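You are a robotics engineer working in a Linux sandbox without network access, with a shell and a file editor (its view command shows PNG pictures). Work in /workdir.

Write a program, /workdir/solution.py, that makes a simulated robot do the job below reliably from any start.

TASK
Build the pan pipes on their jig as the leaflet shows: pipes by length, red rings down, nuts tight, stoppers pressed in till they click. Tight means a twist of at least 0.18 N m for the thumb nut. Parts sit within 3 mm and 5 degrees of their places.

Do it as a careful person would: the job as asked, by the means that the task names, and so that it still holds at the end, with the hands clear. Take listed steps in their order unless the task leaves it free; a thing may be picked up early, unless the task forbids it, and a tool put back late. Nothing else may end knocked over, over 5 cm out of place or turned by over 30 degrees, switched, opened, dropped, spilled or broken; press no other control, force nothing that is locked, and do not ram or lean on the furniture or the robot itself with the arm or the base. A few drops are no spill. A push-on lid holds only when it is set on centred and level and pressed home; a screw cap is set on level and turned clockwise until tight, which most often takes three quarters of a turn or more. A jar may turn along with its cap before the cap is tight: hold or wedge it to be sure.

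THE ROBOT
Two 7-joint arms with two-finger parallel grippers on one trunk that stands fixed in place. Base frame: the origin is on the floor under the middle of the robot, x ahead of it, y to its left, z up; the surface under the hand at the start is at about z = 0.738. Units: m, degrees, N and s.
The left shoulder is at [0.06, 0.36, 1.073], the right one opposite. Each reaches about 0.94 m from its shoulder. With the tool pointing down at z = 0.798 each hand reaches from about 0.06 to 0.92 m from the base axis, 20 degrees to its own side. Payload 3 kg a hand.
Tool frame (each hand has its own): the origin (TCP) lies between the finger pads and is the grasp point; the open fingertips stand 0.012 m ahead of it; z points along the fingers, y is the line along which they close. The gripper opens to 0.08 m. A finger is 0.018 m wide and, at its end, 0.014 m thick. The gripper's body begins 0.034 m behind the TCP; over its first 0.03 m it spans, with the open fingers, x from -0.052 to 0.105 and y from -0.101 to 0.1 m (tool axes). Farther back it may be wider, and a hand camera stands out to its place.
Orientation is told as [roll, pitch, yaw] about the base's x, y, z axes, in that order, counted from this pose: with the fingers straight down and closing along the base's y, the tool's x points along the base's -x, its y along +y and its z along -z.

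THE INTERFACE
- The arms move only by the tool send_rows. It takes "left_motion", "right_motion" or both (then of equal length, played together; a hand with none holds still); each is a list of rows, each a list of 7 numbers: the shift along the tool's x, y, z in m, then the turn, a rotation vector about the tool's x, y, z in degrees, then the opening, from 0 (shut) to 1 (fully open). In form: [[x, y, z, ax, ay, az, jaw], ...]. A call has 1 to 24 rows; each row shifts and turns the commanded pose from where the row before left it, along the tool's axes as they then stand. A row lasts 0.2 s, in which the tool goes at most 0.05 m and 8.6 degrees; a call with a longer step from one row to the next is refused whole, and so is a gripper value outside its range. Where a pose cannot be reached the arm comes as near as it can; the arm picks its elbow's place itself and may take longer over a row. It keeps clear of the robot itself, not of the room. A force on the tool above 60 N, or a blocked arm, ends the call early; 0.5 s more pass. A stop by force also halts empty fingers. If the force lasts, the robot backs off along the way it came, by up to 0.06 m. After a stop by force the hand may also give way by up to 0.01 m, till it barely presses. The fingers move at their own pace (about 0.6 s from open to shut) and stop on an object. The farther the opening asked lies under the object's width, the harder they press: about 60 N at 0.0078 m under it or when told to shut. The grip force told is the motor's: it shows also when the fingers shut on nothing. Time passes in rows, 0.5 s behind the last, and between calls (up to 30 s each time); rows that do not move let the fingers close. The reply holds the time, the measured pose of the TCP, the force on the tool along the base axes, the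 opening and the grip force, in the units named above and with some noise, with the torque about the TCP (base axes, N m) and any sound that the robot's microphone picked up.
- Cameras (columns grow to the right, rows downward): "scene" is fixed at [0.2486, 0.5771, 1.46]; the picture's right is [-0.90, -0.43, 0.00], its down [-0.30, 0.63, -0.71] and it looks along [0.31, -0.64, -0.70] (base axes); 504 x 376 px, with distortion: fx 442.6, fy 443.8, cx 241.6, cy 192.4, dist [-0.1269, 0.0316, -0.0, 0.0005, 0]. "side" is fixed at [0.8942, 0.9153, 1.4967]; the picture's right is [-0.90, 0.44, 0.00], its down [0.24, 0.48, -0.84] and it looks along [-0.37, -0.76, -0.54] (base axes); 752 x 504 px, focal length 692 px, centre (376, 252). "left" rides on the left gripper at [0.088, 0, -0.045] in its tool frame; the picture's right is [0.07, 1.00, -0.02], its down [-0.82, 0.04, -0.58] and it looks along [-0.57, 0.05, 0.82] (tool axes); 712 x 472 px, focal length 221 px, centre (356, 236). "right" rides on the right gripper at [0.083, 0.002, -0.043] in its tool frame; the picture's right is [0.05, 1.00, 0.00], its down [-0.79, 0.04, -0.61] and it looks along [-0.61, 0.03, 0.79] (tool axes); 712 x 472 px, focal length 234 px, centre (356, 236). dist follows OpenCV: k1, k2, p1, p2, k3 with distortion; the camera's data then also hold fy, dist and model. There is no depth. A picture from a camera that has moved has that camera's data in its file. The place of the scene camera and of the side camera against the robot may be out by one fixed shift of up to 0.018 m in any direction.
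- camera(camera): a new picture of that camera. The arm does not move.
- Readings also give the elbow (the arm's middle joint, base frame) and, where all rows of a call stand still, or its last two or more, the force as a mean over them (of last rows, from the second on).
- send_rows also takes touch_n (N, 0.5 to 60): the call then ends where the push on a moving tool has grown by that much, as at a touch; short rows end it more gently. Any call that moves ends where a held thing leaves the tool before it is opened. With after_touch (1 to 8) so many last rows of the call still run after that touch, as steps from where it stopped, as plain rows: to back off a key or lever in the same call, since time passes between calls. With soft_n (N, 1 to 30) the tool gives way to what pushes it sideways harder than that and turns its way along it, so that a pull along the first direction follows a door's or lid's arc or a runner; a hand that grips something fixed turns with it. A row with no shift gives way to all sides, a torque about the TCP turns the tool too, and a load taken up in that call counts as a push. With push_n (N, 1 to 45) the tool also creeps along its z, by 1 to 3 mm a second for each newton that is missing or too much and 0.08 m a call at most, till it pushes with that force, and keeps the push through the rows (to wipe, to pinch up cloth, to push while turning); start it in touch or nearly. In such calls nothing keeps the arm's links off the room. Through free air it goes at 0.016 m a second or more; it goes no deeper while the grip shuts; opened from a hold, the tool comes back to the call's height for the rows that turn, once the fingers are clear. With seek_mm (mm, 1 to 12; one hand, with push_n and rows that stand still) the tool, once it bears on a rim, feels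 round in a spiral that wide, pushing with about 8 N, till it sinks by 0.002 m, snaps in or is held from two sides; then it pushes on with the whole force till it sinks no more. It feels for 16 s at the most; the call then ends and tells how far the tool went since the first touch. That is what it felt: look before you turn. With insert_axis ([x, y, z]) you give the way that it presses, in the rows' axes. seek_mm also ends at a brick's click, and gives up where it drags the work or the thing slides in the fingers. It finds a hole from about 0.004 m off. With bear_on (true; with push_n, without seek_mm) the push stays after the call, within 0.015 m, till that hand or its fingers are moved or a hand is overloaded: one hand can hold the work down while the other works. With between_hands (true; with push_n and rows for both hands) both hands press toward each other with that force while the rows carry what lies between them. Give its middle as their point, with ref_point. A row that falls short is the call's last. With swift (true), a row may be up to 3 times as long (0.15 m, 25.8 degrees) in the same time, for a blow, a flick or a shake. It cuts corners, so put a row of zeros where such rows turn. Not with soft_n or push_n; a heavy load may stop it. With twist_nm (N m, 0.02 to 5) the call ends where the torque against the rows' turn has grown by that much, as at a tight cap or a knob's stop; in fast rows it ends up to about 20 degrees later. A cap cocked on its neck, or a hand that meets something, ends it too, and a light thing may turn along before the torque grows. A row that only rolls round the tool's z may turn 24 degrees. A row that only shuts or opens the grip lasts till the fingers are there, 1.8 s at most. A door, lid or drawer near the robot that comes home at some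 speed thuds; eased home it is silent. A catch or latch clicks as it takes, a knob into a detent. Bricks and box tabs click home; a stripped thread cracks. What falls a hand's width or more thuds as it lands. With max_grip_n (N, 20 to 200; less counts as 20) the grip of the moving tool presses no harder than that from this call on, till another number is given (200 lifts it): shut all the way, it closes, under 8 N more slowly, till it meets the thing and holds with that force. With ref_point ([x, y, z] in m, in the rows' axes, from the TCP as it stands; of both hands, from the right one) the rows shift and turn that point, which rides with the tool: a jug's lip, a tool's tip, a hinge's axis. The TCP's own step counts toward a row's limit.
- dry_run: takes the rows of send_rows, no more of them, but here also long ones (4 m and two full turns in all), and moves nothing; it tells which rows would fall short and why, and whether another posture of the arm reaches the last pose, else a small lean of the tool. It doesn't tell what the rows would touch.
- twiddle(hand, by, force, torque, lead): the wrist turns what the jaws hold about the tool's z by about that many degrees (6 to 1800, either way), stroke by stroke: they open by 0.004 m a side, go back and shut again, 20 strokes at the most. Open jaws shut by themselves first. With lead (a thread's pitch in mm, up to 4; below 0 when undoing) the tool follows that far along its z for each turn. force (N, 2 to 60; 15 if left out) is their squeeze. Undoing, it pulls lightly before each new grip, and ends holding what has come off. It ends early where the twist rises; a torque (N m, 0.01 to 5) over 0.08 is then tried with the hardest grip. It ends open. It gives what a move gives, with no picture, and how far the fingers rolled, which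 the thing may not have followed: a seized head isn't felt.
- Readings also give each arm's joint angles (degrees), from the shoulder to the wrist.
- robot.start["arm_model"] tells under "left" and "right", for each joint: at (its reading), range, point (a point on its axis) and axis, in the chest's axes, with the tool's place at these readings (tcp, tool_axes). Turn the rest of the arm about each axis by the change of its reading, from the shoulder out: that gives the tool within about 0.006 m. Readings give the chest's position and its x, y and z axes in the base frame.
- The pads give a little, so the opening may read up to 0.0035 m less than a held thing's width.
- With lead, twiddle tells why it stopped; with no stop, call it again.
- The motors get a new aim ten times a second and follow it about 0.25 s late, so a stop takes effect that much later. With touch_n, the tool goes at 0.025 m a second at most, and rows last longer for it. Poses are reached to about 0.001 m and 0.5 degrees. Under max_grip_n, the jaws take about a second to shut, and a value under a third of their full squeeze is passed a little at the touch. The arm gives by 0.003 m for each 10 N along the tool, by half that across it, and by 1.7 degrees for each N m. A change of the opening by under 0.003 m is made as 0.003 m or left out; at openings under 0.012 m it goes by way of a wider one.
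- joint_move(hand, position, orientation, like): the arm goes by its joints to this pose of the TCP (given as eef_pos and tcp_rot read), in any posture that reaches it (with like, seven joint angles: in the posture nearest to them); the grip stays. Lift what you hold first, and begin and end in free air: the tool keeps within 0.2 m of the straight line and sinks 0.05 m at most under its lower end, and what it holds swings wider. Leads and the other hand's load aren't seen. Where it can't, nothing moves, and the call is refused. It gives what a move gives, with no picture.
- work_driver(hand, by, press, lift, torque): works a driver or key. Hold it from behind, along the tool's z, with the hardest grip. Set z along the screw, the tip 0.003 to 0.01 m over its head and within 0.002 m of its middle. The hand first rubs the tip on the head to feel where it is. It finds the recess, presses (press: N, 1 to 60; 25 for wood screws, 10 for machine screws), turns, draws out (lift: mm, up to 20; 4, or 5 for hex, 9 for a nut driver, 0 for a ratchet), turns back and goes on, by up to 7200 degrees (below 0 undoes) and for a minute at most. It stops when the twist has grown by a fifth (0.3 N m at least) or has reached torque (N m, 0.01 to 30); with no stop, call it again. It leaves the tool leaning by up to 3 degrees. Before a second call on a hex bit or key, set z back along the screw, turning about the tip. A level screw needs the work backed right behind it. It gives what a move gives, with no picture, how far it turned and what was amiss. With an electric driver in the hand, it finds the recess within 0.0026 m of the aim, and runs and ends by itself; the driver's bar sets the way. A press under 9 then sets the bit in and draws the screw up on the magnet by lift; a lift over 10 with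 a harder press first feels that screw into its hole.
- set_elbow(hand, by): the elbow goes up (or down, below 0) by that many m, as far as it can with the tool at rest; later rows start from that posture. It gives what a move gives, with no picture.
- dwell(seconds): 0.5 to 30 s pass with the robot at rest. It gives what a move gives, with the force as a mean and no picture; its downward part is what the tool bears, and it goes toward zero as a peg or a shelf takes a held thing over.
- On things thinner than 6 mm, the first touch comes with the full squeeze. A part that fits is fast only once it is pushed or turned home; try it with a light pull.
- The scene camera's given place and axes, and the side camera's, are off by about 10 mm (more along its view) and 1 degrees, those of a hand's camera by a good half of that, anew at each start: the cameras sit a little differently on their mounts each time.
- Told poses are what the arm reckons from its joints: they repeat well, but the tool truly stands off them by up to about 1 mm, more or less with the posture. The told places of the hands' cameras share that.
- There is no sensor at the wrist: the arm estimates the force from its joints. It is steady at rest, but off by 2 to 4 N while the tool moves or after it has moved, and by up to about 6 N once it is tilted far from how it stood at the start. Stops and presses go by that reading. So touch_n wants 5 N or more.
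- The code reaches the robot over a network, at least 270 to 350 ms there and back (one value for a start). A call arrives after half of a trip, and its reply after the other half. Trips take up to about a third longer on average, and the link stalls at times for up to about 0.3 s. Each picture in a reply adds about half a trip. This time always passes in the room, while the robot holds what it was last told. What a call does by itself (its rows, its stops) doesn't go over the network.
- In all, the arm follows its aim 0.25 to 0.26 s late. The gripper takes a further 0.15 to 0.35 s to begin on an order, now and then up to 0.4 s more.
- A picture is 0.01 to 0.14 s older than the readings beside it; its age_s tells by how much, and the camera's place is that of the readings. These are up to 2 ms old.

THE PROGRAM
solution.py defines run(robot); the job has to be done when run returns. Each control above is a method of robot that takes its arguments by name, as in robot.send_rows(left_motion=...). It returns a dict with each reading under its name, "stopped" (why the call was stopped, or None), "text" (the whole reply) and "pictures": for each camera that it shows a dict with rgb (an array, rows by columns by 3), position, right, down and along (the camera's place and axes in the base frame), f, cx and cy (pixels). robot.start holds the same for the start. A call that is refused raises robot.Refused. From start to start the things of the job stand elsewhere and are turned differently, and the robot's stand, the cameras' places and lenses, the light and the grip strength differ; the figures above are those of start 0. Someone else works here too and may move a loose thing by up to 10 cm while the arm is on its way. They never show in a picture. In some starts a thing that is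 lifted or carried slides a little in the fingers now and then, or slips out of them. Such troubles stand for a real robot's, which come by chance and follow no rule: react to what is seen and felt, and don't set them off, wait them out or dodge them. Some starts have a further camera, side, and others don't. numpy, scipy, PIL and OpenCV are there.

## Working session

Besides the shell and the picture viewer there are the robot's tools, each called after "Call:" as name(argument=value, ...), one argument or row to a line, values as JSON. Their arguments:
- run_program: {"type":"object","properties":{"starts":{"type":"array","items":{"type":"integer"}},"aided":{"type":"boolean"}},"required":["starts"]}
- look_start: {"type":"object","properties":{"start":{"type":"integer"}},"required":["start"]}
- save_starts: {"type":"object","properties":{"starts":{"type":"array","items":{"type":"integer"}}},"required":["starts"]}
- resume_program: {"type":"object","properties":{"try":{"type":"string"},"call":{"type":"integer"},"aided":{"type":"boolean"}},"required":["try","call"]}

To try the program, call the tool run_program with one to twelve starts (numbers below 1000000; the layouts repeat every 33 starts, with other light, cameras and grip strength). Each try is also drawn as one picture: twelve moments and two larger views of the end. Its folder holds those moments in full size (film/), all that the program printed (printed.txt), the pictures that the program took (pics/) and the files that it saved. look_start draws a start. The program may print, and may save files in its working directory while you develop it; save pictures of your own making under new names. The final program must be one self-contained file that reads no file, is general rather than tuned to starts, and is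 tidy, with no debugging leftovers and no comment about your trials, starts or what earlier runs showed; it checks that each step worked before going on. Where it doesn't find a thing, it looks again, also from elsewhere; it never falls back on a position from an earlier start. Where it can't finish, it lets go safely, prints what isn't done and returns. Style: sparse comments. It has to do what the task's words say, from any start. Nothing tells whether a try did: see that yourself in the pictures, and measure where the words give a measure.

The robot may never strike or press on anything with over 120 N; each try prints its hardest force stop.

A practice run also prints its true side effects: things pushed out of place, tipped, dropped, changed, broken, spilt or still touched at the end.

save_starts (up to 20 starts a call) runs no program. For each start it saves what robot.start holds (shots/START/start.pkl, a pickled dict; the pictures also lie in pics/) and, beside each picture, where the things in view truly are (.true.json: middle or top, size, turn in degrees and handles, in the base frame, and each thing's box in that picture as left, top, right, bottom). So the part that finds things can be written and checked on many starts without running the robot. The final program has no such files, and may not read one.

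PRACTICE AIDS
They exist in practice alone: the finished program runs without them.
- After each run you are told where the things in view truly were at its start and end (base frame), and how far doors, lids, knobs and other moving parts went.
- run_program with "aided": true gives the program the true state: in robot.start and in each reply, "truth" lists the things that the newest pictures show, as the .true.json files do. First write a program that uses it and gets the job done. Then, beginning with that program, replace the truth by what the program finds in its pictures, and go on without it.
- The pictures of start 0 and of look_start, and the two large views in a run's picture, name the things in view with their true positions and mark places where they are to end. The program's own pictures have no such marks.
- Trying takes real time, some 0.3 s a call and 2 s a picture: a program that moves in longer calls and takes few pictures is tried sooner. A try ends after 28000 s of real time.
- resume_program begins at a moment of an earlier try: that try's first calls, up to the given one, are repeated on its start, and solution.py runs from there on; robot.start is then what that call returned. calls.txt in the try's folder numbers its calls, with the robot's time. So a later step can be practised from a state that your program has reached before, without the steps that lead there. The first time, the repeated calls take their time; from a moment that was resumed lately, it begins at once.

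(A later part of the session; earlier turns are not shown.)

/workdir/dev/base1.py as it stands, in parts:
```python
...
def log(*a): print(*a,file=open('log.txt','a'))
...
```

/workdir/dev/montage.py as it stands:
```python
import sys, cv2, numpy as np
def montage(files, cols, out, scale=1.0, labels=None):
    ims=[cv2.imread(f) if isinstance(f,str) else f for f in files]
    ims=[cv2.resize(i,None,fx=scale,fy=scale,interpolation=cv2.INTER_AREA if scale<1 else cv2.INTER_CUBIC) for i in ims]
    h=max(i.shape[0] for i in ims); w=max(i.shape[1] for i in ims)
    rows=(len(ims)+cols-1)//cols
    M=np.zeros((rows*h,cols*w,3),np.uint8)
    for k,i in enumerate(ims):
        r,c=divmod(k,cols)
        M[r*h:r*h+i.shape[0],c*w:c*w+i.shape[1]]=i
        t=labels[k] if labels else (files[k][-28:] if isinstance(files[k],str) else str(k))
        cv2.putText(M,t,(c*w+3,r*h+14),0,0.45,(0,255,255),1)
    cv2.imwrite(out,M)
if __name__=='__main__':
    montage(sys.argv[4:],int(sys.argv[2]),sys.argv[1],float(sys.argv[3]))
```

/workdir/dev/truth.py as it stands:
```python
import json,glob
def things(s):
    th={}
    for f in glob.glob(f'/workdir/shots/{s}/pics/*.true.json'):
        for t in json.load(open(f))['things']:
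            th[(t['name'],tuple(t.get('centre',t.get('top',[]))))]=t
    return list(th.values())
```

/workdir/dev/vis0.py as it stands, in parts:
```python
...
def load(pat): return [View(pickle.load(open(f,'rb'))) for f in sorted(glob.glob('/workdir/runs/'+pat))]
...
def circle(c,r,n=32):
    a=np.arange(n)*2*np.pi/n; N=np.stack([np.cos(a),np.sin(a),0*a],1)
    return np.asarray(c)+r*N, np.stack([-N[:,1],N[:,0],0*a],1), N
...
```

View /tmp/m.png

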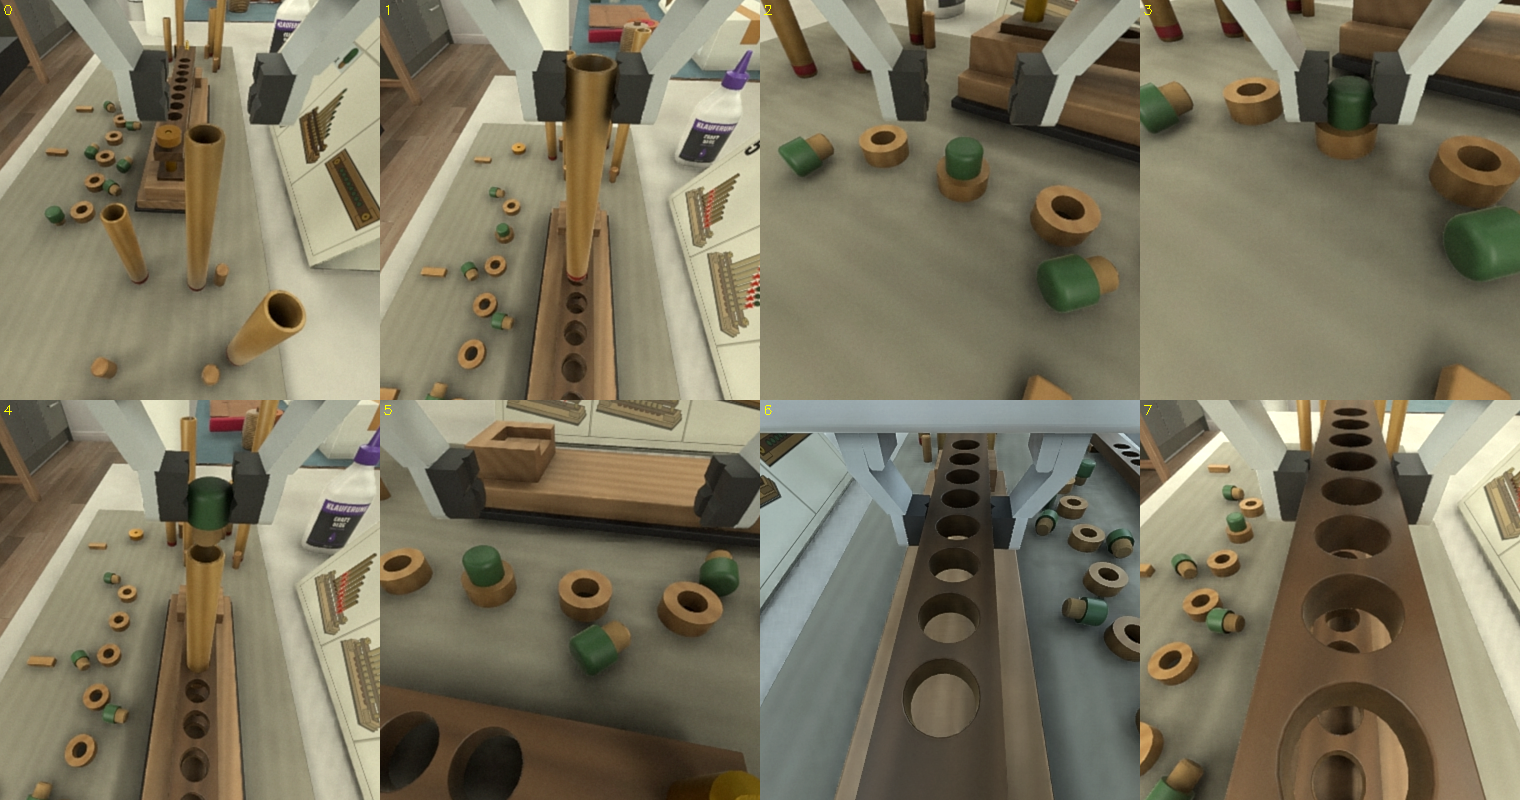

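```bash
mkdir -p /workdir/src && cd /workdir/src && cat > a_geom.py <<'E'
"""Builds the pan pipes on their jig, guided by the two hand cameras. Lengths in mm, angles in degrees."""
import itertools
from functools import cached_property, lru_cache

import cv2
import numpy as np
from scipy.optimize import least_squares
from scipy.spatial.transform import Rotation

norm, inv = np.linalg.norm, np.linalg.inv
UP = np.array([0., 0., 1.])
WOOD, GREEN, RED = range(3)

# Nominal sizes; the kit's scale is measured.
BAND_THICK, POST_X, POST_TOP, COLLAR_TOP = 11.7, 130.7, 55.5, 33.7
JIG_TOP, POCKET_FLOOR, POCKET_TOP = 20.7, 32., 38.9
NUT_HEIGHT, SHANK, STOPPER_HEIGHT = 12.4, 9.4, 22.3
HOLES_X = 23.05 * (3.5 - np.arange(8))
RINGS_X = 48. * (3.5 - np.arange(8))
PIPES = {f'pipe {i + 1}': 202.1 * k for i, k in enumerate((1, 8 / 9, 4 / 5, 2 / 3, 3 / 5, 1 / 2, 4 / 9, 2 / 5))}
KIT = {'post band': 1, 'plain band': 1, 'nut': 2, **dict.fromkeys(PIPES, 1), 'stopper': 8}


def box(x, y, z):
    spans = np.sort([x, y, z])
    return [*spans.mean(1), *np.ptp(spans, axis=1) / 2, False, WOOD]


def rod(x, y, radius, z, colour=WOOD):
    return [x, y, np.mean(z), radius, radius, np.ptp(z) / 2, True, colour]


def make_shapes():
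    """Solids (centre, half sizes, round, colour) and hole mouths (x, y, z, radius) of each kind of thing."""
    band = [box((-144.8, 144.8), (-14.3, 14.3), (0, BAND_THICK))]
    holes = [(x, 0, BAND_THICK, 8.95) for x in HOLES_X]
    jig, posts, pegs = [box((-158.7, 158.7), (-38, 38), (6, JIG_TOP))], [], []
    for s in (1, -1):
        jig += [box((113.2 * s, 157 * s), (-26.7, 26.7), (JIG_TOP, POCKET_FLOOR)),
                box((145.3 * s, 157 * s), (-26.7, 26.7), (POCKET_FLOOR, POCKET_TOP))]
        jig += [box((113.2 * s, 145.3 * s), (15 * t, 26.7 * t), (POCKET_FLOOR, POCKET_TOP)) for t in (1, -1)]
        posts += [rod(POST_X * s, 0, 5.75, (BAND_THICK, COLLAR_TOP)), rod(POST_X * s, 0, 2.8, (COLLAR_TOP, POST_TOP))]
        pegs += [rod(x * s, y, 4.5, (0, 26)) for x, y in ((237, 78), (237, 154), (314, 66), (314, 138))]
        pegs += [box((x * s - 5, x * s + 5), (-95, -55), (0, 7.6)) for x in (60, 270)]
    shapes = {
        'rings': ([rod(x, 0, 12.5, (0, 10.2)) for x in RINGS_X], [(x, 0, 10.2, 6.2) for x in RINGS_X]),
        'pegs': (pegs, []),
        'jig': (jig, []),
        'post band': (band + posts, holes),
        'plain band': (band, holes + [(x, 0, BAND_THICK, 3.15) for x in (POST_X, -POST_X)]),
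        'nut': ([rod(0, 0, 12.3, (0, NUT_HEIGHT))], [(0, 0, NUT_HEIGHT, 2.5)]),
        'stopper': ([rod(0, 0, 5.95, (0, SHANK)), rod(0, 0, 8.1, (SHANK, 20.8), GREEN),
                     rod(0, 0, 6.8, (20.8, STOPPER_HEIGHT), GREEN)], []),
    }
    for name, length in PIPES.items():
        shapes[name] = [rod(0, 0, 8.45, (0, 7), RED), rod(0, 0, 8.45, (7, length))], [(0, 0, length, 6.4)]
    return {kind: (np.array(solids, float), holes) for kind, (solids, holes) in shapes.items()}


SHAPES = make_shapes()


def pose(at=(0, 0, 0), yaw=0., pitch=0., roll=0.):
    T = np.eye(4)
    T[:3, :3] = Rotation.from_euler('xyz', [roll, pitch, yaw], degrees=True).as_matrix()
    T[:3, 3] = at
    return T


def twist(step):
    T = pose(step[:3])
    T[:3, :3] = Rotation.from_rotvec(step[3:6], degrees=True).as_matrix()
    return T


def apply(T, points):
    return np.asarray(points, float) @ T[:3, :3].T + T[:3, 3]


def unit(v):
    return v / (norm(v, axis=-1, keepdims=True) + 1e-12)


def heading(v):
    return np.degrees(np.arctan2(v[1], v[0]))


def wrap(angle):
    return (angle + 180) % 360 - 180


def around(radians):
    return np.stack([np.cos(radians), np.sin(radians), np.zeros_like(radians)], -1)


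def spaced(n):
    return (np.arange(n) + .5) / n * 2 - 1


@lru_cache
def surface_points(kind):
    points = []
    for *values, round_, _ in SHAPES[kind][0]:
        centre, half = np.reshape(values, (2, 3))
        x, y, z = (np.linspace(-h, h, int(h / 3) + 2) for h in half)
        if round_:
            rim = np.vstack([around(spaced(14) * np.pi) * half[0], np.zeros(3)])
            points += [centre + rim + h * UP for h in z]
        else:
            points.append(centre + list(itertools.product(x, y, z[-1:])))
    return np.vstack(points)


class Thing:
    """A rigid body of boxes and upright cylinders. Its z points up once it is built in, from its lowest face."""

    def __init__(self, kind, T, scale=1., shape=None):
        self.kind, self.T, self.scale = kind, T, scale
        self.solids, self.holes = shape or SHAPES[kind]

    def world(self, points):
        return apply(self.T, np.multiply(points, self.scale))

    def local(self, points):
        return (points - self.T[:3, 3]) @ self.T[:3, :3] / self.scale

    @property
    def height(self):
        return (self.solids[:, 2] + self.solids[:, 5]).max()

    @property
    def middle(self):
        return self.world([0, 0, self.height / 2])

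    @property
    def cloud(self):
        return self.world(surface_points(self.kind))

    def distance(self, points):
        offset = np.abs(self.local(points)[:, None] - self.solids[:, :3])
        radial = norm(offset[..., :2], axis=2) - self.solids[:, 3]
        offset -= self.solids[:, 3:6]
        round_ = self.solids[:, 6] > 0
        offset[:, round_, 0], offset[:, round_, 1] = radial[:, round_], -np.inf
        return (norm(np.maximum(offset, 0), axis=2) + np.minimum(offset.max(2), 0)).min(1) * self.scale

    def hides(self, eye, points, margin):
        eye = self.local(eye)
        rays = (self.local(points) - eye)[:, None] + 1e-9
        centre, half = self.solids[:, :3] - eye, self.solids[:, 3:6] + margin
        near, far = (centre - half * np.sign(rays)) / rays, (centre + half * np.sign(rays)) / rays
        a, b = (rays[..., :2] ** 2).sum(2), (rays[..., :2] * centre[:, :2]).sum(2)
        root = np.sqrt(np.maximum(b * b - a * ((centre[:, :2] ** 2).sum(1) - half[:, 0] ** 2), 0))
        round_ = self.solids[:, 6] > 0
        near[:, round_, :2], far[:, round_, :2] = ((b - root) / a)[:, round_, None], ((b + root) / a)[:, round_, None]
        near = near.max(2)
        return ((near < far.min(2)) & (near > 0) & (near < 1)).any(1)

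    def outline(self, eye):
        """Points on the edges seen from eye, with the step along the edge, the outward way and the inner colour."""
        e, parts = self.local(eye), []

        def line(middle, half, outward, colour):
            n = int(np.clip(norm(half) / 2, 2, 20))
            parts.append(np.hstack([middle + spaced(n)[:, None] * half,
                                    np.tile([*half * 2 / n, *outward, colour], (n, 1))]))

        def arc(centre, radius, middle, span, sign, colour):
            n = int(np.clip(radius * span, 6, 20))
            out = around(middle + spaced(n) * span)
            parts.append(np.hstack([centre + out * radius, np.cross(UP, out) * radius * span * 2 / n, out * sign,
                                    np.full((n, 1), colour)]))

        for *values, round_, colour in self.solids:
            centre, half = np.reshape(values, (2, 3))
            to, axes = e - centre, np.diag(half)
            if round_:
                facing, span = np.arctan2(to[1], to[0]), np.arccos(min(half[0] / norm(to[:2]), .999))
                for s in (1, -1):
                    out = around(facing + s * span)
                    line(centre + out * half[0], axes[2], out, colour)
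                    rim = (facing + np.pi, np.pi - span) if to[2] * s > half[2] else (facing, span)
                    arc(centre + s * axes[2], half[0], *rim, 1, colour)
            else:
                for (i, j, k), s in itertools.product(itertools.permutations(range(3)), (1, -1)):
                    if abs(to[i]) > half[i] and not (to[j] * s > half[j] and j > i):
                        line(centre + np.sign(to[i]) * axes[i] + s * axes[j], axes[k], unit(s * axes[j]), colour)
        for *centre, radius in self.holes:
            if e[2] > centre[2]:
                arc(centre, radius, 0, np.pi, -1, WOOD)
        rows, R = np.vstack(parts), self.T[:3, :3]
        points, along, outward = self.world(rows[:, :3]), rows[:, 3:6] @ R.T, rows[:, 6:9] @ R.T
        keep = (self.distance(points + .4 * outward) > .1) & ~self.hides(eye, points, -.15)
        return points[keep], along[keep], outward[keep], rows[keep, 9].astype(int)


def hand_thing(T, gap):
    solids = [box((-21, 21), (-102, 102), (-112, -34)), box((-53, -21), (-18, 18), (-112, -47)),
              box((70, 118), (-26, 26), (-90, -44)), box((21, 95), (-22, 22), (-130, -72)),
              rod(0, 0, 48, (-290, -112))]
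    for s in (1, -1):
        for half, inner, outer, z in ((9, 0, 14.5, (-8, 12.3)), (10, 4, 21, (-20, -8)), (11, 9, 27, (-34, -20))):
            solids.append(box((-half, half), (s * (gap / 2 + inner), s * (gap / 2 + outer)), z))
    return Thing('hand', T, shape=(np.array(solids, float), []))
E
cat > b_vision.py <<'E'
def sample(image, uv):
    uv = np.asarray(uv, 'f4')
    values = cv2.remap(image, uv.reshape(-1, uv.shape[-2], 2), None, cv2.INTER_CUBIC)
    return values.reshape(uv.shape[:-1] + image.shape[2:])


def blur(image, sigma):
    return cv2.GaussianBlur(image, (0, 0), sigma)


def slopes(image):
    return cv2.Scharr(image, cv2.CV_32F, 1, 0) / 32, cv2.Scharr(image, cv2.CV_32F, 0, 1) / 32


def ramp(values, low, high):
    return np.clip((values - low) / (high - low), 0, 1)


class Camera:
    """What is learnt about a hand camera: how it truly sits, and its colour cast."""

    def __init__(self):
        self.mount, self.gain = np.eye(4), None


class View:
    def __init__(self, picture, camera, hand):
        self.rgb, self.f, self.camera, self.hand = np.asarray(picture['rgb']), picture['f'], camera, hand
        self.centre = np.array([picture['cx'], picture['cy']]) - .5
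        self.told = pose(np.multiply(picture['position'], 1000))
        u, _, vt = np.linalg.svd(np.transpose([picture[axis] for axis in ('right', 'down', 'along')]))
        self.told[:3, :3] = u @ vt

    @property
    def T(self):
        return self.told @ self.camera.mount

    @property
    def eye(self):
        return self.T[:3, 3]

    def project(self, points):
        seen = apply(inv(self.T), points)
        return self.centre + self.f * seen[..., :2] / np.maximum(seen[..., 2:], 1)

    def ray(self, uv):
        xy = (uv - self.centre) / self.f
        return unit(np.concatenate([xy, np.ones_like(xy[..., :1])], -1) @ self.T[:3, :3].T)

    def on_level(self, uv, z):
        ray = self.ray(uv)
        return self.eye + ray * (z - self.eye[2]) / np.minimum(ray[..., 2:], -1e-3)

    def shows(self, points, scene=()):
        uv = self.project(points)
        seen = ((uv > 4) & (uv < np.array(self.rgb.shape[1::-1]) - 5)).all(1)
        for thing in (self.hand, *scene):
            seen[seen] = ~thing.hides(self.eye, points[seen], .8 if thing is self.hand else -.15)
        return seen

    @cached_property
    def features(self):
        r, g, b = cv2.split(np.log(blur(self.rgb.astype('f4'), .5) * self.camera.gain.astype('f4') + 20))
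        return cv2.merge([(r + g + b) / 3, r - b, 1.5 * (g - r)])

    @cached_property
    def levels(self):
        """Pyramid of edge direction (as a doubled angle) and of how wood-coloured, green and red each pixel is."""
        gx, gy = slopes(self.features)
        xx, yy, xy = (gx * gx).sum(2), (gy * gy).sum(2), (gx * gy).sum(2)
        strength = cv2.dilate(xx + yy, np.ones((3, 3))) + 3 * np.median(xx + yy) + 1e-4
        _, warm, green = cv2.split(blur(self.features, .6))
        colours = [ramp(warm, .06, .16) * ramp(-green, -.05, .03), ramp(green, .04, .16), ramp(-green, .3, .5)]
        levels = [(cv2.merge([(xx - yy) / strength, 2 * xy / strength]), cv2.merge(colours))]
        for _ in range(4):
            levels.append(tuple(cv2.pyrDown(image) for image in levels[-1]))
        return levels


class Trace:
    """The outline of a group of things in one view, and how it shifts there under small motions of the group."""

    def __init__(self, group, view, scene, frame=np.eye(4)):
        self.view, parts, self.total = view, [], 1e-9
        for thing in group:
            points, along, outward, colour = thing.outline(view.eye)
            uv = view.project(points)
            step = view.project(points + along / 10) - uv
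            weight = np.minimum(norm(step, axis=1) * 5, 1)
            normal = unit(step[:, ::-1] * [1, -1])
            normal *= np.sign(((view.project(points + outward / 10) - uv) * normal).sum(1))[:, None]
            seen = view.shows(points, [t for t in {*group, *scene} if t is not thing])
            parts.append([a[seen] for a in (points, uv, normal, weight, colour)])
            self.total += weight.sum()
        points, self.uv, self.normal, self.weight, self.colour = map(np.concatenate, zip(*parts))
        arm, axes = points - frame[:3, 3], frame[:3, :3].T
        motions = [*axes, *(np.cross(axis, arm) * np.pi / 180 for axis in axes), arm / 100]
        self.shifts = np.array([view.project(points + m / 10) - self.uv for m in motions], 'f4') * 10
        self.share = self.weight.sum() / self.total

    def match(self, steps=np.zeros((1, 7)), level=0):
        """For each step, the summed weight of outline points that lie on an edge with the right colour inside."""
        if not len(self.uv):
            return np.zeros(len(steps))
        edges, colours = self.view.levels[level]
        uv = (self.uv.astype('f4') + np.tensordot(steps.astype('f4'), self.shifts, 1)) / 2 ** level
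        (nx, ny), normal = self.normal.T, self.normal.astype('f4')
        edge = sample(edges, uv)
        edge = edge[..., 0] * (nx * nx - ny * ny) + edge[..., 1] * 2 * nx * ny
        inner = sample(colours, (uv if level else uv.mean(0, keepdims=True)) - normal * (1 if level else 1.5))
        inner = inner[:, np.arange(len(nx)), self.colour]
        return (np.maximum(edge, 0) * (.15 + .85 * inner)) @ self.weight

    def score(self):
        return self.match()[0] / (self.weight.sum() + 2)


def fit(group, views, spread, scene=(), frame=None, rounds=2):
    """Moves the group onto the edges in the views; spread gives the doubt in x, y, z, their turns and size (%)."""
    random, spread = np.random.default_rng(0), np.array([*spread, 0][:7], float)
    frame = pose(group[0].middle, heading(group[0].T[:3, 0])) if frame is None else frame
    free, done = spread > 0, np.zeros(7)
    for turn in range(rounds):
        traces = [Trace(group, view, scene, frame) for view in views]
        shifts = np.concatenate([trace.shifts for trace in traces], 1).reshape(7, -1)[free]
        if not shifts.size:
            return 0.
        pixels = shifts @ shifts.T * 2 / shifts.shape[1]
        mean, cov = np.zeros(free.sum()), np.diag(spread[free] ** 2)
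        if turn:
            cov = inv(inv(cov) + pixels / 1.5 ** 2)
        for _ in range(16):
            width = np.sqrt(np.trace(cov @ pixels))
            if width < .12:
                break
            steps = np.zeros((60 * free.sum(), 7))
            steps[:, free] = random.multivariate_normal(mean, cov, len(steps))
            level = int(np.clip(np.log2(width / .9), 0, 4))
            scores = sum(trace.match(steps, level) for trace in traces)
            scores *= np.exp(-.004 * (((steps + done)[:, free] / spread[free]) ** 2).sum(1))
            best = steps[np.argsort(-scores)[:len(steps) // 8]][:, free]
            cov = .25 * cov + .75 * (np.atleast_2d(np.cov(best.T)) + .2 * np.outer(*[best.mean(0) - mean] * 2))
            mean = best.mean(0)
        step = np.zeros(7)
        step[free] = mean
        motion, done = frame @ twist(step) @ inv(frame), done + step
        frame = motion @ frame
        for thing in group:
            thing.T, thing.scale = motion @ thing.T, thing.scale * (1 + step[6] / 100)
    return sum(trace.match(step[None])[0] for trace in traces) / (sum(t.weight.sum() for t in traces) + 2)
E
cd ../dev && cat > lib.py <<'E'
import glob,pickle,time,sys,os
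sys.path.insert(0,'/workdir/dev')
exec('\n\n'.join(open(f).read() for f in sorted(glob.glob('/workdir/src/[a-y]_*.py'))))
from montage import montage
np.set_printoptions(precision=2,suppress=True,linewidth=170)
_FLIP=np.diag([-1.,1,-1,1])
def mkcam(cal=None):
    c=Camera()
    if cal is not None: c.mount=twist(np.r_[cal[:3]*1000,np.degrees(cal[3:6])])
    return c
def loadv(pat,cams):
    V=[]
    for f in sorted(glob.glob('/workdir/runs/'+pat)):
        P=pickle.load(open(f,'rb')); h='left' if '_left_' in f else 'right'; r=P['readings']
        T=pose(np.array(r[h+'_eef_pos'])*1000,*r[h+'_tcp_rot'][::-1])@_FLIP
        v=View(P,cams[h],hand_thing(T,r[h+'_finger_gap']*1000)); v.side=h; v.name=os.path.basename(f)[:-4]; v.truth=P.get('truth'); V.append(v)
    return V
def bgr(a): return np.ascontiguousarray(np.clip(a,0,255).astype(np.uint8)[...,::-1])
def draw(v,things,scene=(),k=3,m=25,crop=True,size=None):
    g=v.camera.gain if v.camera.gain is not None else 1.2
    uv=np.vstack([Trace([t],v,list(scene)+list(things)).uv for t in things]+[np.zeros((0,2))])
    if size and len(uv): k=float(np.clip(size/(np.ptp(uv,axis=0).max()+14),.3,8)); m=int(7*k)
    im=cv2.resize(bgr(v.rgb*g*1.1),None,fx=k,fy=k,interpolation=cv2.INTER_CUBIC); uv=(uv+.5)*k-.5
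    for u in uv: cv2.circle(im,tuple(int(round(x)) for x in u),1 if k>1.5 else 0,(255,255,0),-1)
    if crop and len(uv):
        lo=np.maximum(uv.min(0).astype(int)-m,0); hi=uv.max(0).astype(int)+m; im=im[lo[1]:hi[1],lo[0]:hi[0]]
    elif crop: im=cv2.resize(im,(150,100))
    return cv2.rotate(im,cv2.ROTATE_180)
CAL5=pickle.load(open('/workdir/dev/cal5.pkl','rb')); FR=pickle.load(open('/workdir/dev/frames.pkl','rb'))
STARTS=[1,3,4,7,8,14,17,18,33,36,43,67]
def load5(st):
    cams={h:mkcam(CAL5[st,h]) for h in('left','right')}
    V=loadv(f'005_start{st}/p*.pkl',cams); c,u,s=FR[st]
    rings=Thing('rings',pose(np.array(c)*1000-[0,0,10.2*s],heading(u)),s)
    for h in cams:
        g=rings.world([(x,y,0) for x in range(-200,201,10) for y in range(-50,51,10)])
        cams[h].gain=128/np.median(np.vstack([sample(v.rgb,v.project(g[v.shows(g)])) for v in V if v.side==h and 'cal' in v.name]),0)
    return V,rings
E
cat > /tmp/t1.py <<'E'
from lib import *
V,rings=load5(1); print(FR[1])
ims=[]
for v in (V[2],V[15]):
    e,c=v.levels[0]
    ims+=[cv2.rotate(bgr(np.repeat(norm(e,axis=2)[...,None],3,2)*255),1),cv2.rotate(bgr(c*255),1)]
montage(ims,2,'/tmp/m.png')
for h in('left','right'):
    W=[v for v in V if v.side==h and 'cal' in v.name]
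    r=Thing('rings',pose(rings.T[:3,3]+[5,4,6],heading(rings.T[:3,0])+1),1.02)
    t=time.time(); s=fit([r],W,(5,5,5,0,0,1,2)); print(s,r.T[:3,3],heading(r.T[:3,0]),r.scale,time.time()-t)
    j=Thing('jig',r.T@pose([3,-100,0],2),r.scale)
    t=time.time(); s=fit([j],W,(5,5,0,0,0,2)); print(s,j.T[:3,3],heading(j.T[:3,0]),r.local(j.T[:3,3]),time.time()-t)
E
python3 /tmp/t1.py 2>&1 || PYTHONPATH=/workdir/dev python3 /tmp/t1.py
```

```text
Traceback (most recent call last):
  File "/tmp/t1.py", line 1, in <module>
    from lib import *
ModuleNotFoundError: No module named 'lib'Traceback (most recent call last):
  File "/tmp/t1.py", line 1, in <module>
    from lib import *
  File "/workdir/dev/lib.py", line 3, in <module>
    exec('\n\n'.join(open(f).read() for f in sorted(glob.glob('/workdir/src/[a-y]_*.py'))))
    ~~~~^^^^^^^^^^^^^^^^^^^^^^^^^^^^^^^^^^^^^^^^^^^^^^^^^^^^^^^^^^^^^^^^^^^^^^^^^^^^^^^^^^^
  File "<string>", line 5, in <module>
ModuleNotFoundError: No module named 'cv2'
```

View /tmp/m.png

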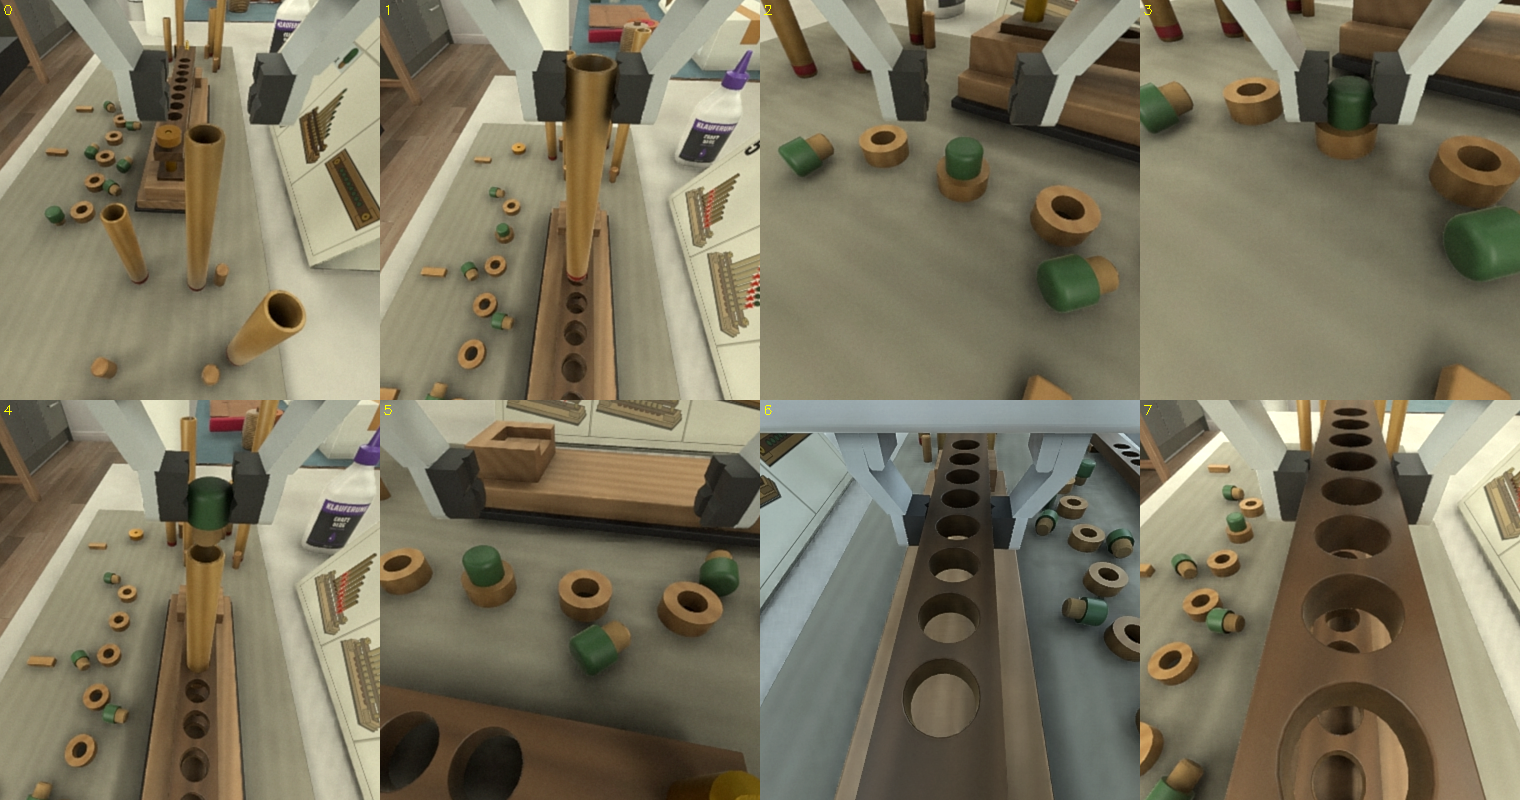

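```bash
cd /workdir/dev && mv /tmp/t1.py . && python3 t1.py
```

```text
(array([0.63, 0.01, 0.75]), array([-0.08,  1.  ,  0.  ]), 1.0)
0.7759521037308131 [626.77  11.85 738.78] 94.69425312661198 0.9983953725719186 0.5584895610809326
0.5582980363121343 [728.73  20.29 738.78] 94.64488119273089 [   0.07 -102.48    0.  ] 0.13304615020751953
0.8224591584453743 [625.91  11.21 738.52] 94.71673346044459 0.9988132580454689 0.4716343879699707
0.621114979765498 [727.77  19.52 738.52] 94.66059962199057 [  -0.1  -102.32    0.  ] 0.14168310165405273
```

View /tmp/m.png

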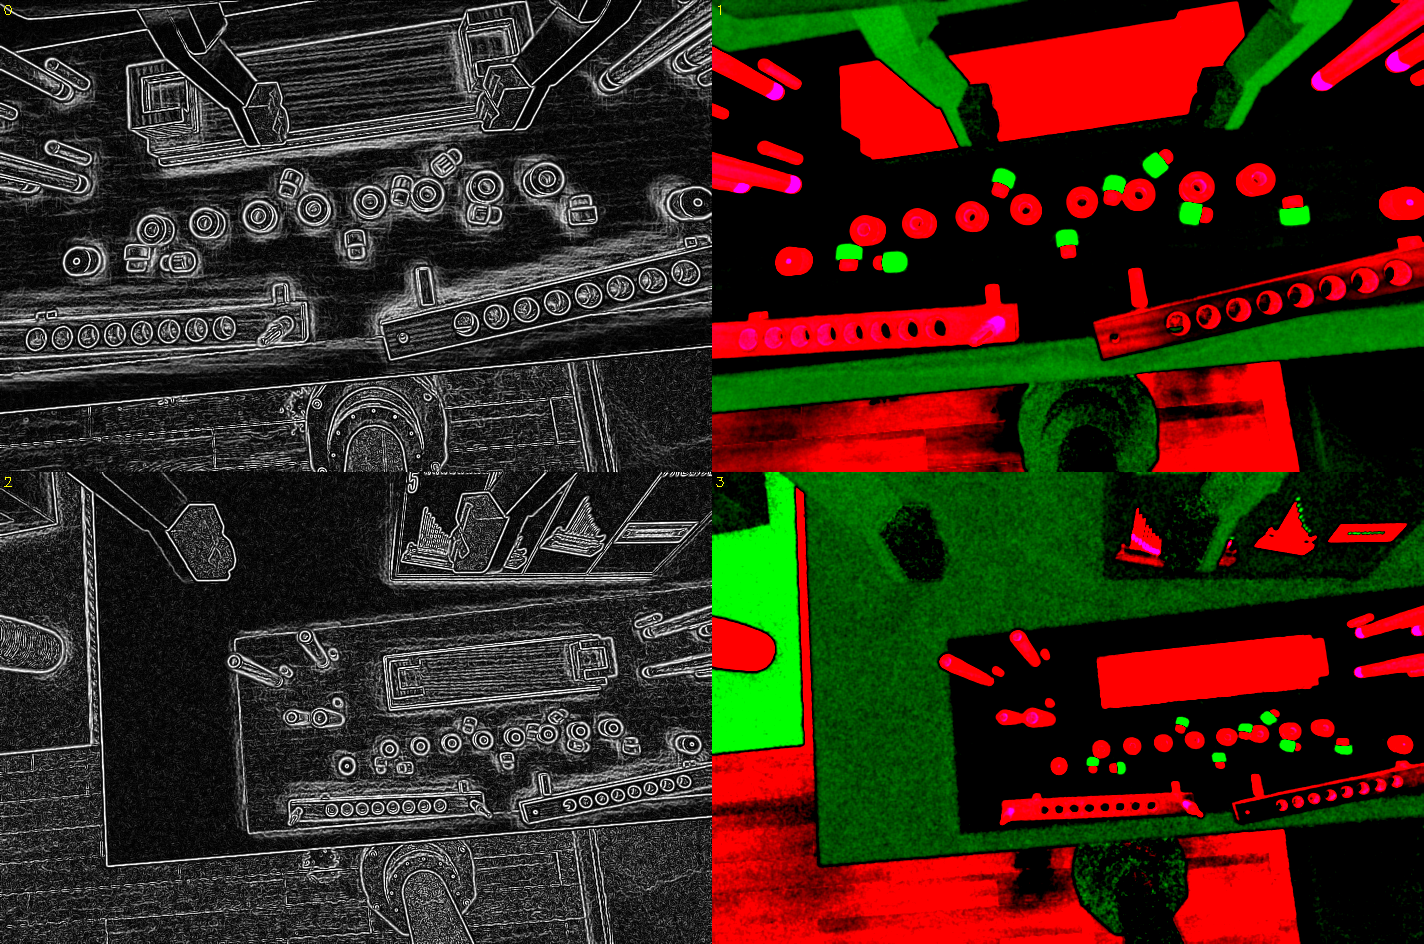

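```bash
cd /workdir/src && python3 - <<'E'
import re
a=open('a_geom.py').read()
a=a.replace("WOOD, GREEN, RED = range(3)","WOOD, GREEN, RED, DULL = range(4)")
a=a.replace("def box(x, y, z):","def box(x, y, z, colour=WOOD):").replace("False, WOOD]","False, colour]")
a=a.replace("(0, BAND_THICK))]","(0, BAND_THICK), DULL)]")
a=a.replace("arc(centre, radius, 0, np.pi, -1, WOOD)","arc(centre, radius, 0, np.pi, -1, DULL if 'band' in self.kind else WOOD)")
a=a.replace("((237, 78), (237, 154), (314, 66), (314, 138))","((237, -78), (237, -154), (314, -66), (314, -138))").replace("(-95, -55)","(55, 95)")
open('a_geom.py','w').write(a)
b=open('b_vision.py').read()
b=b.replace("""        colours = [ramp(warm, .06, .16) * ramp(-green, -.05, .03), ramp(green, .04, .16), ramp(-green, .3, .5)]
""","""        leafy = ramp(np.minimum(green, green + 1.5 * warm), .06, .16)
        colours = [ramp(warm, .04, .14) * ramp(-green, -.05, .03), leafy, ramp(-green, .3, .5), 1 - leafy]
""")
b=b.replace("""        self.mount, self.gain = np.eye(4), None
""","""        self.mount, self.gain = np.eye(4), np.ones(3)
""")
b=b.replace('''        return levels

''','''        return levels

    def discs(self, frame, half, *rims):
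        """Map, 1.5 mm a cell in the frame's plane, of how well each rim (radius, feature, sign) fits there."""
        to_plane = np.array([[1.5, 0, -half[0]], [0, 1.5, -half[1]], [0, 0, 0], [0, 0, 1]])
        lens = np.array([[self.f, 0, self.centre[0], 0], [0, self.f, self.centre[1], 0], [0, 0, 1, 0]])
        flat = cv2.warpPerspective(self.features, lens @ inv(self.T) @ frame @ to_plane,
                                   (int(half[0] / .75), int(half[1] / .75)),
                                   flags=cv2.INTER_CUBIC | cv2.WARP_INVERSE_MAP)
        score = 0
        for radius, feature, sign in rims:
            gx, gy = slopes(flat[..., feature])
            size = sign * (np.hypot(gx, gy) + .015)
            y, x = np.mgrid[-12:13, -12:13] * 1.5 + 1e-6
            ring = np.exp(-(np.hypot(x, y) - radius) ** 2 / 1.2)
            ring /= -ring.sum() * np.hypot(x, y) * len(rims)
            score = score + cv2.filter2D(gx / size, -1, ring * x) + cv2.filter2D(gy / size, -1, ring * y)
        return score, (frame @ to_plane)[:3]

''')
b+='''

def peaks(image, threshold, count):
    rows, columns = np.nonzero((image == cv2.dilate(image, np.ones((7, 7)))) & (image > threshold))
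    return np.c_[columns, rows][np.argsort(-image[rows, columns])[:count]].astype(float)


def find_discs(score, to_world, threshold, count):
    return [to_world @ [*peak, 1] for peak in peaks(score, threshold, count)]


def find_rows(score, to_world, places, count):
    """Poses of the best straight rows of discs at the given places, x pointing to the robot's left."""
    wide, found = cv2.dilate(score, np.ones((3, 3))) + score / 4, []
    ways = around(np.radians(np.arange(0, 360, .75)))[:, None, :2]
    for first, stretch in itertools.product(peaks(score, .4, 40), (.94, .96, .98, 1, 1.02, 1.04, 1.06)):
        cells = first + ways * ((places[0] - places) * stretch / 1.5)[:, None]
        totals = sample(wide, cells).mean(1)
        ends = np.c_[cells[totals.argmax(), [0, -1]], [1, 1]] @ to_world.T
        found.append((totals.max(), ends.mean(0), heading(ends[0] - ends[1]) % 180))
    rows = []
    for total, middle, yaw in sorted(found, key=lambda row: -row[0]):
        if total > .45 and len(rows) < count and all(norm(middle - T[:3, 3]) > 15 for T in rows):
            rows.append(pose(middle, yaw))
    return rows


def find_blobs(view, colour, z, radius, count):
    pixels = radius * view.f / (view.eye[2] - z)
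    return peaks(blur(view.levels[0][1][..., colour], .55 * pixels), .25, count)


def calibrate(sightings, rings):
    """Finds the camera's mount and the row of rings that explain where the views saw the rings' centres."""
    camera, centres = sightings[0][0].camera, np.array(rings.holes)[:, :3]

    def misses(q):
        camera.mount, rings.T, rings.scale = twist(q), pose(q[6:9], q[9]), q[10] / 100
        return np.concatenate([(view.project(rings.world(centres)) - uv)[seen].ravel() for view, uv, seen in sightings])

    start = np.r_[np.zeros(6), rings.T[:3, 3], heading(rings.T[:3, 0]), 100]
    doubt = np.array([8, 8, 8, .7, .7, .7, 30, 30, 10, 5, 3]) * 5
    best = least_squares(lambda q: np.r_[misses(q), (q - start) / doubt], start, loss='soft_l1', f_scale=.4).x
    return np.sqrt(np.mean(misses(best) ** 2))


def sight_rings(view, rings, doubt):
    seen = Thing('rings', rings.T, rings.scale)
    fit([seen], [view], (doubt, doubt, doubt / 2, 0, 0, 1))
    score = fit([seen], [view], (1, 1, 2, 0, .7, .4))
    centres = seen.world(np.array(seen.holes)[:, :3])
    return (view, view.project(centres), view.shows(centres)) if score > .4 else None
'''
open('b_vision.py','w').write(b)
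E
cd ../dev && cat > t2.py <<'E'
from lib import *
for st in STARTS:
    V0,r0=load5(st)
    cams={h:Camera() for h in('left','right')}; V=loadv(f'005_start{st}/p*.pkl',cams)
    for h in cams:
        t=time.time()
        ov=[v for v in V if v.side==h and 'over' in v.name][0]
        rows=find_rows(*ov.discs(pose([580,0,755]),(330,480),(6.2,0,-1),(12.5,1,1)),RINGS_X,3)
        rings=Thing('rings',rows[0]@pose([0,0,-10]))
        e0=r0.local(rings.T[:3,3])
        g=rings.world([(x,y,0) for x in range(-200,201,10) for y in range(-50,51,10)])
        cams[h].gain=128/np.median(sample(ov.rgb,ov.project(g[ov.shows(g)])),0)
        S=[]
        W=[v for v in V if v.side==h and 'cal' in v.name]
        for i in (0,1,3,2,4):
            s=sight_rings(W[i],rings,7)
            if s: S.append(s); rms=calibrate(S,rings)
        m0=[v for v in V0 if v.side==h][0].camera.mount
        pts=np.array([[0,40,85],[0,-50,220.]])
        print(st,h,len(rows),e0.round(0),len(S),'rms %.2f'%rms,'dmount',(apply(cams[h].mount,pts)-apply(m0,pts)).ravel().round(1),'ring',r0.local(rings.T[:3,3]).round(1),'%.3f %.3f'%(rings.scale,r0.scale),'%.1fs'%(time.time()-t))
E
python3 t2.py
```

```text
1 left 3 [14. -1.  7.] 5 rms 0.19 dmount [-0.1 -0.5 -2.  -0.2 -0.4 -1.9] ring [ 0.  -0.7  0.3] 1.008 1.000 1.0s
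1 right 3 [-10.   3.   7.] 5 rms 0.10 dmount [ 0.  -0.1 -0.4 -0.1 -0.1 -0.4] ring [-0.2  0.4  0.2] 1.001 1.000 0.9s
3 left 3 [ 4.  1. -7.] 5 rms 0.15 dmount [ 0.3 -0.2 -1.5 -0.  -0.1 -1.4] ring [-0.3  0.3  0. ] 1.010 1.010 0.9s
3 right 3 [ 2.  3. -7.] 5 rms 0.10 dmount [-0.   0.  -0.1  0.  -0.1 -0.2] ring [ 0.5 -0.5  0.3] 1.016 1.010 0.9s
4 left 3 [-3.  5. -4.] 5 rms 0.10 dmount [-0.   0.  -0.2  0.2 -0.1 -0.2] ring [0.4 0.1 0.7] 1.024 1.024 0.9s
4 right 3 [ 7. -5. -4.] 5 rms 0.17 dmount [ 0.  -0.2 -1.2 -0.1 -0.  -1. ] ring [-0.5  0.   0.1] 1.026 1.024 0.8s
7 left 3 [-2.  1. -2.] 5 rms 0.10 dmount [-0.2 -0.  -1.4 -0.  -0.1 -1.4] ring [-0.4 -0.5  0.1] 1.008 1.000 0.8s
7 right 3 [ 1. -6. -2.] 5 rms 0.13 dmount [-0.1 -0.2 -0.1 -0.  -0.1 -0. ] ring [0.1 0.3 0.4] 1.005 1.000 0.8s
8 left 3 [8. 2. 6.] 5 rms 0.13 dmount [ 0.4  0.1 -1.1 -0.   0.1 -1.1] ring [-0.2  0.   0.5] 1.039 1.038 0.8s
8 right 3 [-1.  2.  6.] 5 rms 0.10 dmount [-0.2 -0.   0.4 -0.1 -0.1  0.4] ring [ 0.2 -0.1  0.1] 1.042 1.038 0.9s
14 left 3 [-4. -3. -7.] 5 rms 0.15 dmount [ 0.2 -0.1 -1.1 -0.1 -0.1 -1. ] ring [ 0.2 -0.7  0.5] 0.988 0.976 0.9s
14 right 3 [-7.  1. -7.] 5 rms 0.10 dmount [-0.1 -0.2 -0.9  0.1 -0.1 -0.9] ring [-0.1  0.3 -0. ] 0.978 0.976 0.9s
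17 left 3 [ 4.  0. -5.] 5 rms 0.12 dmount [-0.1 -0.2 -0.2 -0.2 -0.1 -0.2] ring [ 0.4 -0.2  0.2] 0.980 0.976 0.9s
17 right 3 [ 7.  2. -5.] 5 rms 0.14 dmount [ 0.2 -0.5 -1.7  0.4 -0.2 -1.5] ring [-0.3 -0.2  0.5] 0.979 0.976 0.9s
18 left 3 [ 2.  3. -7.] 5 rms 0.07 dmount [ 0.2 -0.  -0.6  0.1 -0.  -0.5] ring [-0.7 -0.1  0.6] 0.992 0.986 1.0s
18 right 3 [ 0.  5. -7.] 5 rms 0.16 dmount [-0.1  0.1 -1.4  0.  -0.  -1.4] ring [ 0.5 -0.  -0.1] 0.994 0.986 1.0s
33 left 3 [-6.  3. -3.] 5 rms 0.18 dmount [-0.1 -0.   0.5  0.2  0.1  0.6] ring [ 0.7 -0.   0.5] 0.967 0.976 1.0s
33 right 3 [-10.  -5.  -3.] 5 rms 0.12 dmount [-0.2 -0.2 -0.6 -0.2 -0.1 -0.5] ring [-0.4 -0.1  0.5] 0.980 0.976 0.9s
36 left 3 [-5. -0. -7.] 5 rms 0.13 dmount [-0.5  0.2  0.6  0.1 -0.1  0.4] ring [-0.1 -0.1  0.6] 1.010 1.010 0.9s
36 right 3 [ 9.  4. -7.] 5 rms 0.12 dmount [-0.1  0.1 -1.  -0.3 -0.1 -1.1] ring [ 0.3  0.3 -0.6] 1.007 1.010 1.0s
43 left 3 [-16.  -4.  -2.] 5 rms 0.16 dmount [ 0.5 -0.5 -2.4  0.1 -0.2 -2.2] ring [-0.1 -0.4  0.3] 1.028 1.014 1.0s
43 right 3 [ 4.  0. -2.] 5 rms 0.08 dmount [ 0.  -0.1 -1.   0.1 -0.1 -1. ] ring [ 0.3 -0.1  0.4] 1.023 1.014 0.9s
67 left 3 [4. 0. 7.] 5 rms 0.11 dmount [ 0.1 -0.1 -0.3 -0.  -0.1 -0.3] ring [-0.  -0.1  0.3] 1.006 1.000 0.9s
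67 right 3 [2. 3. 7.] 5 rms 0.10 dmount [ 0.  -0.1 -0.9 -0.1 -0.  -0.8] ring [-0.2 -0.   0.6] 1.005 1.000 1.0s
```

```bash
cd /workdir/dev && sed -i "s/W=\[v for v in V if v.side==h and 'cal' in v.name\]/W=[v for v in V if v.side==h and 'over' not in v.name]/; s/for i in (0,1,3,2,4):/for i in (0,1,3,2,4,5,6):/" t2.py && python3 t2.py | cut -c1-150; python3 -c "
from truth import things
for s in [1,3,4,7,8,14,17,18,33,36,43,67]:
    T=things(s); L=sorted(t['size'][2] for t in T if 'cane' in t['name']); print(s,len(L),round(sum(L)/(5.3*.2021),4),end='; ')
"
```

```text
1 left 3 [14. -1.  7.] 7 rms 0.20 dmount [ 0.3 -0.4 -1.2 -0.2 -0.3 -1.1] ring [ 0.1 -0.7  0.3] 1.005 1.000 1.3s
1 right 3 [-10.   3.   7.] 7 rms 0.13 dmount [ 0.3 -0.   0.1 -0.2 -0.1  0.1] ring [-0.2  0.5  0.2] 0.999 1.000 1.3s
3 left 3 [ 4.  1. -7.] 7 rms 0.15 dmount [ 0.2 -0.2 -1.4  0.1 -0.  -1.3] ring [-0.3  0.3  0. ] 1.010 1.010 1.3s
3 right 3 [ 2.  3. -7.] 7 rms 0.12 dmount [-0.1  0.   0.6  0.2 -0.1  0.5] ring [ 0.3 -0.5  0.4] 1.013 1.010 1.4s
4 left 3 [-3.  5. -4.] 7 rms 0.09 dmount [-0.1  0.   0.1  0.2 -0.1  0.1] ring [0.5 0.2 0.7] 1.023 1.024 1.3s
4 right 3 [ 7. -5. -4.] 7 rms 0.17 dmount [ 0.4 -0.2 -0.4 -0.2 -0.  -0.3] ring [-0.4  0.1  0.1] 1.022 1.024 1.3s
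7 left 3 [-2.  1. -2.] 7 rms 0.12 dmount [-0.2  0.   0.3 -0.  -0.   0.2] ring [-0.  -0.2  0.2] 1.000 1.000 1.3s
7 right 3 [ 1. -6. -2.] 7 rms 0.14 dmount [ 0.1 -0.1  1.1  0.2  0.   1.2] ring [-0.   0.4  0.5] 0.999 1.000 1.3s
8 left 3 [8. 2. 6.] 7 rms 0.12 dmount [ 0.2  0.1 -0.8  0.1  0.1 -0.8] ring [-0.2  0.1  0.4] 1.037 1.038 1.2s
8 right 3 [-1.  2.  6.] 7 rms 0.12 dmount [ 0.1 -0.2  1.1  0.1 -0.1  1.2] ring [-0.  -0.1  0.3] 1.038 1.038 1.2s
14 left 3 [-4. -3. -7.] 7 rms 0.18 dmount [ 0.3 -0.3  1.3 -0.3 -0.1  1.5] ring [ 0.4 -0.4  0.8] 0.975 0.976 1.3s
14 right 3 [-7.  1. -7.] 7 rms 0.12 dmount [ 0.1 -0.1 -0.2 -0.1 -0.  -0.1] ring [-0.2  0.6  0. ] 0.975 0.976 1.2s
17 left 3 [ 4.  0. -5.] 7 rms 0.12 dmount [-0.3 -0.2  0.5 -0.2 -0.1  0.6] ring [0.5 0.  0.3] 0.976 0.976 1.2s
17 right 3 [ 7.  2. -5.] 7 rms 0.15 dmount [ 0.3 -0.3 -0.9  0.1 -0.1 -0.8] ring [-0.4 -0.   0.5] 0.976 0.976 1.2s
18 left 3 [ 2.  3. -7.] 7 rms 0.11 dmount [-0.1 -0.2  0.5 -0.2 -0.   0.6] ring [-0.3 -0.   0.8] 0.986 0.986 1.3s
18 right 3 [ 0.  5. -7.] 7 rms 0.17 dmount [ 0.  -0.2 -0.1  0.3 -0.1 -0.1] ring [0.3 0.2 0.1] 0.987 0.986 1.3s
33 left 3 [-6.  3. -3.] 7 rms 0.21 dmount [-0.5 -0.2 -0.5  0.3 -0.  -0.4] ring [ 0.6 -0.   0.5] 0.972 0.976 1.5s
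33 right 3 [-10.  -5.  -3.] 7 rms 0.17 dmount [ 0.1 -0.3  0.8 -0.5 -0.3  0.8] ring [-0.7  0.3  0.6] 0.974 0.976 1.3s
36 left 3 [-5. -0. -7.] 7 rms 0.13 dmount [-0.6  0.4  0.5  0.3 -0.1  0.2] ring [-0.2 -0.1  0.5] 1.011 1.010 1.1s
36 right 3 [ 9.  4. -7.] 7 rms 0.12 dmount [-0.2  0.1 -1.6 -0.3 -0.1 -1.8] ring [ 0.4  0.2 -0.6] 1.011 1.010 1.3s
43 left 3 [-16.  -4.  -2.] 7 rms 0.18 dmount [ 0.1 -0.3  0.1 -0.1  0.1  0.3] ring [ 0.  -0.1  0.5] 1.015 1.014 1.3s
43 right 3 [ 4.  0. -2.] 7 rms 0.13 dmount [ 0.3 -0.   0.8  0.1  0.1  0.8] ring [-0.1  0.2  0.6] 1.014 1.014 1.3s
67 left 3 [4. 0. 7.] 7 rms 0.12 dmount [-0.1 -0.   0.6  0.1 -0.   0.6] ring [0.2 0.1 0.4] 1.001 1.000 1.2s
67 right 3 [2. 3. 7.] 7 rms 0.10 dmount [ 0.1  0.  -0.4 -0.3 -0.  -0.4] ring [-0.1  0.1  0.6] 1.003 1.000 1.2s
1 8 0.9989; 3 8 1.0092; 4 8 1.0232; 7 8 0.9971; 8 8 1.0363; 14 8 0.9728; 17 8 0.9756; 18 8 0.9859; 33 8 0.9747; 36 8 1.0092; 43 8 1.0129; 67 8 0.9989; 
```

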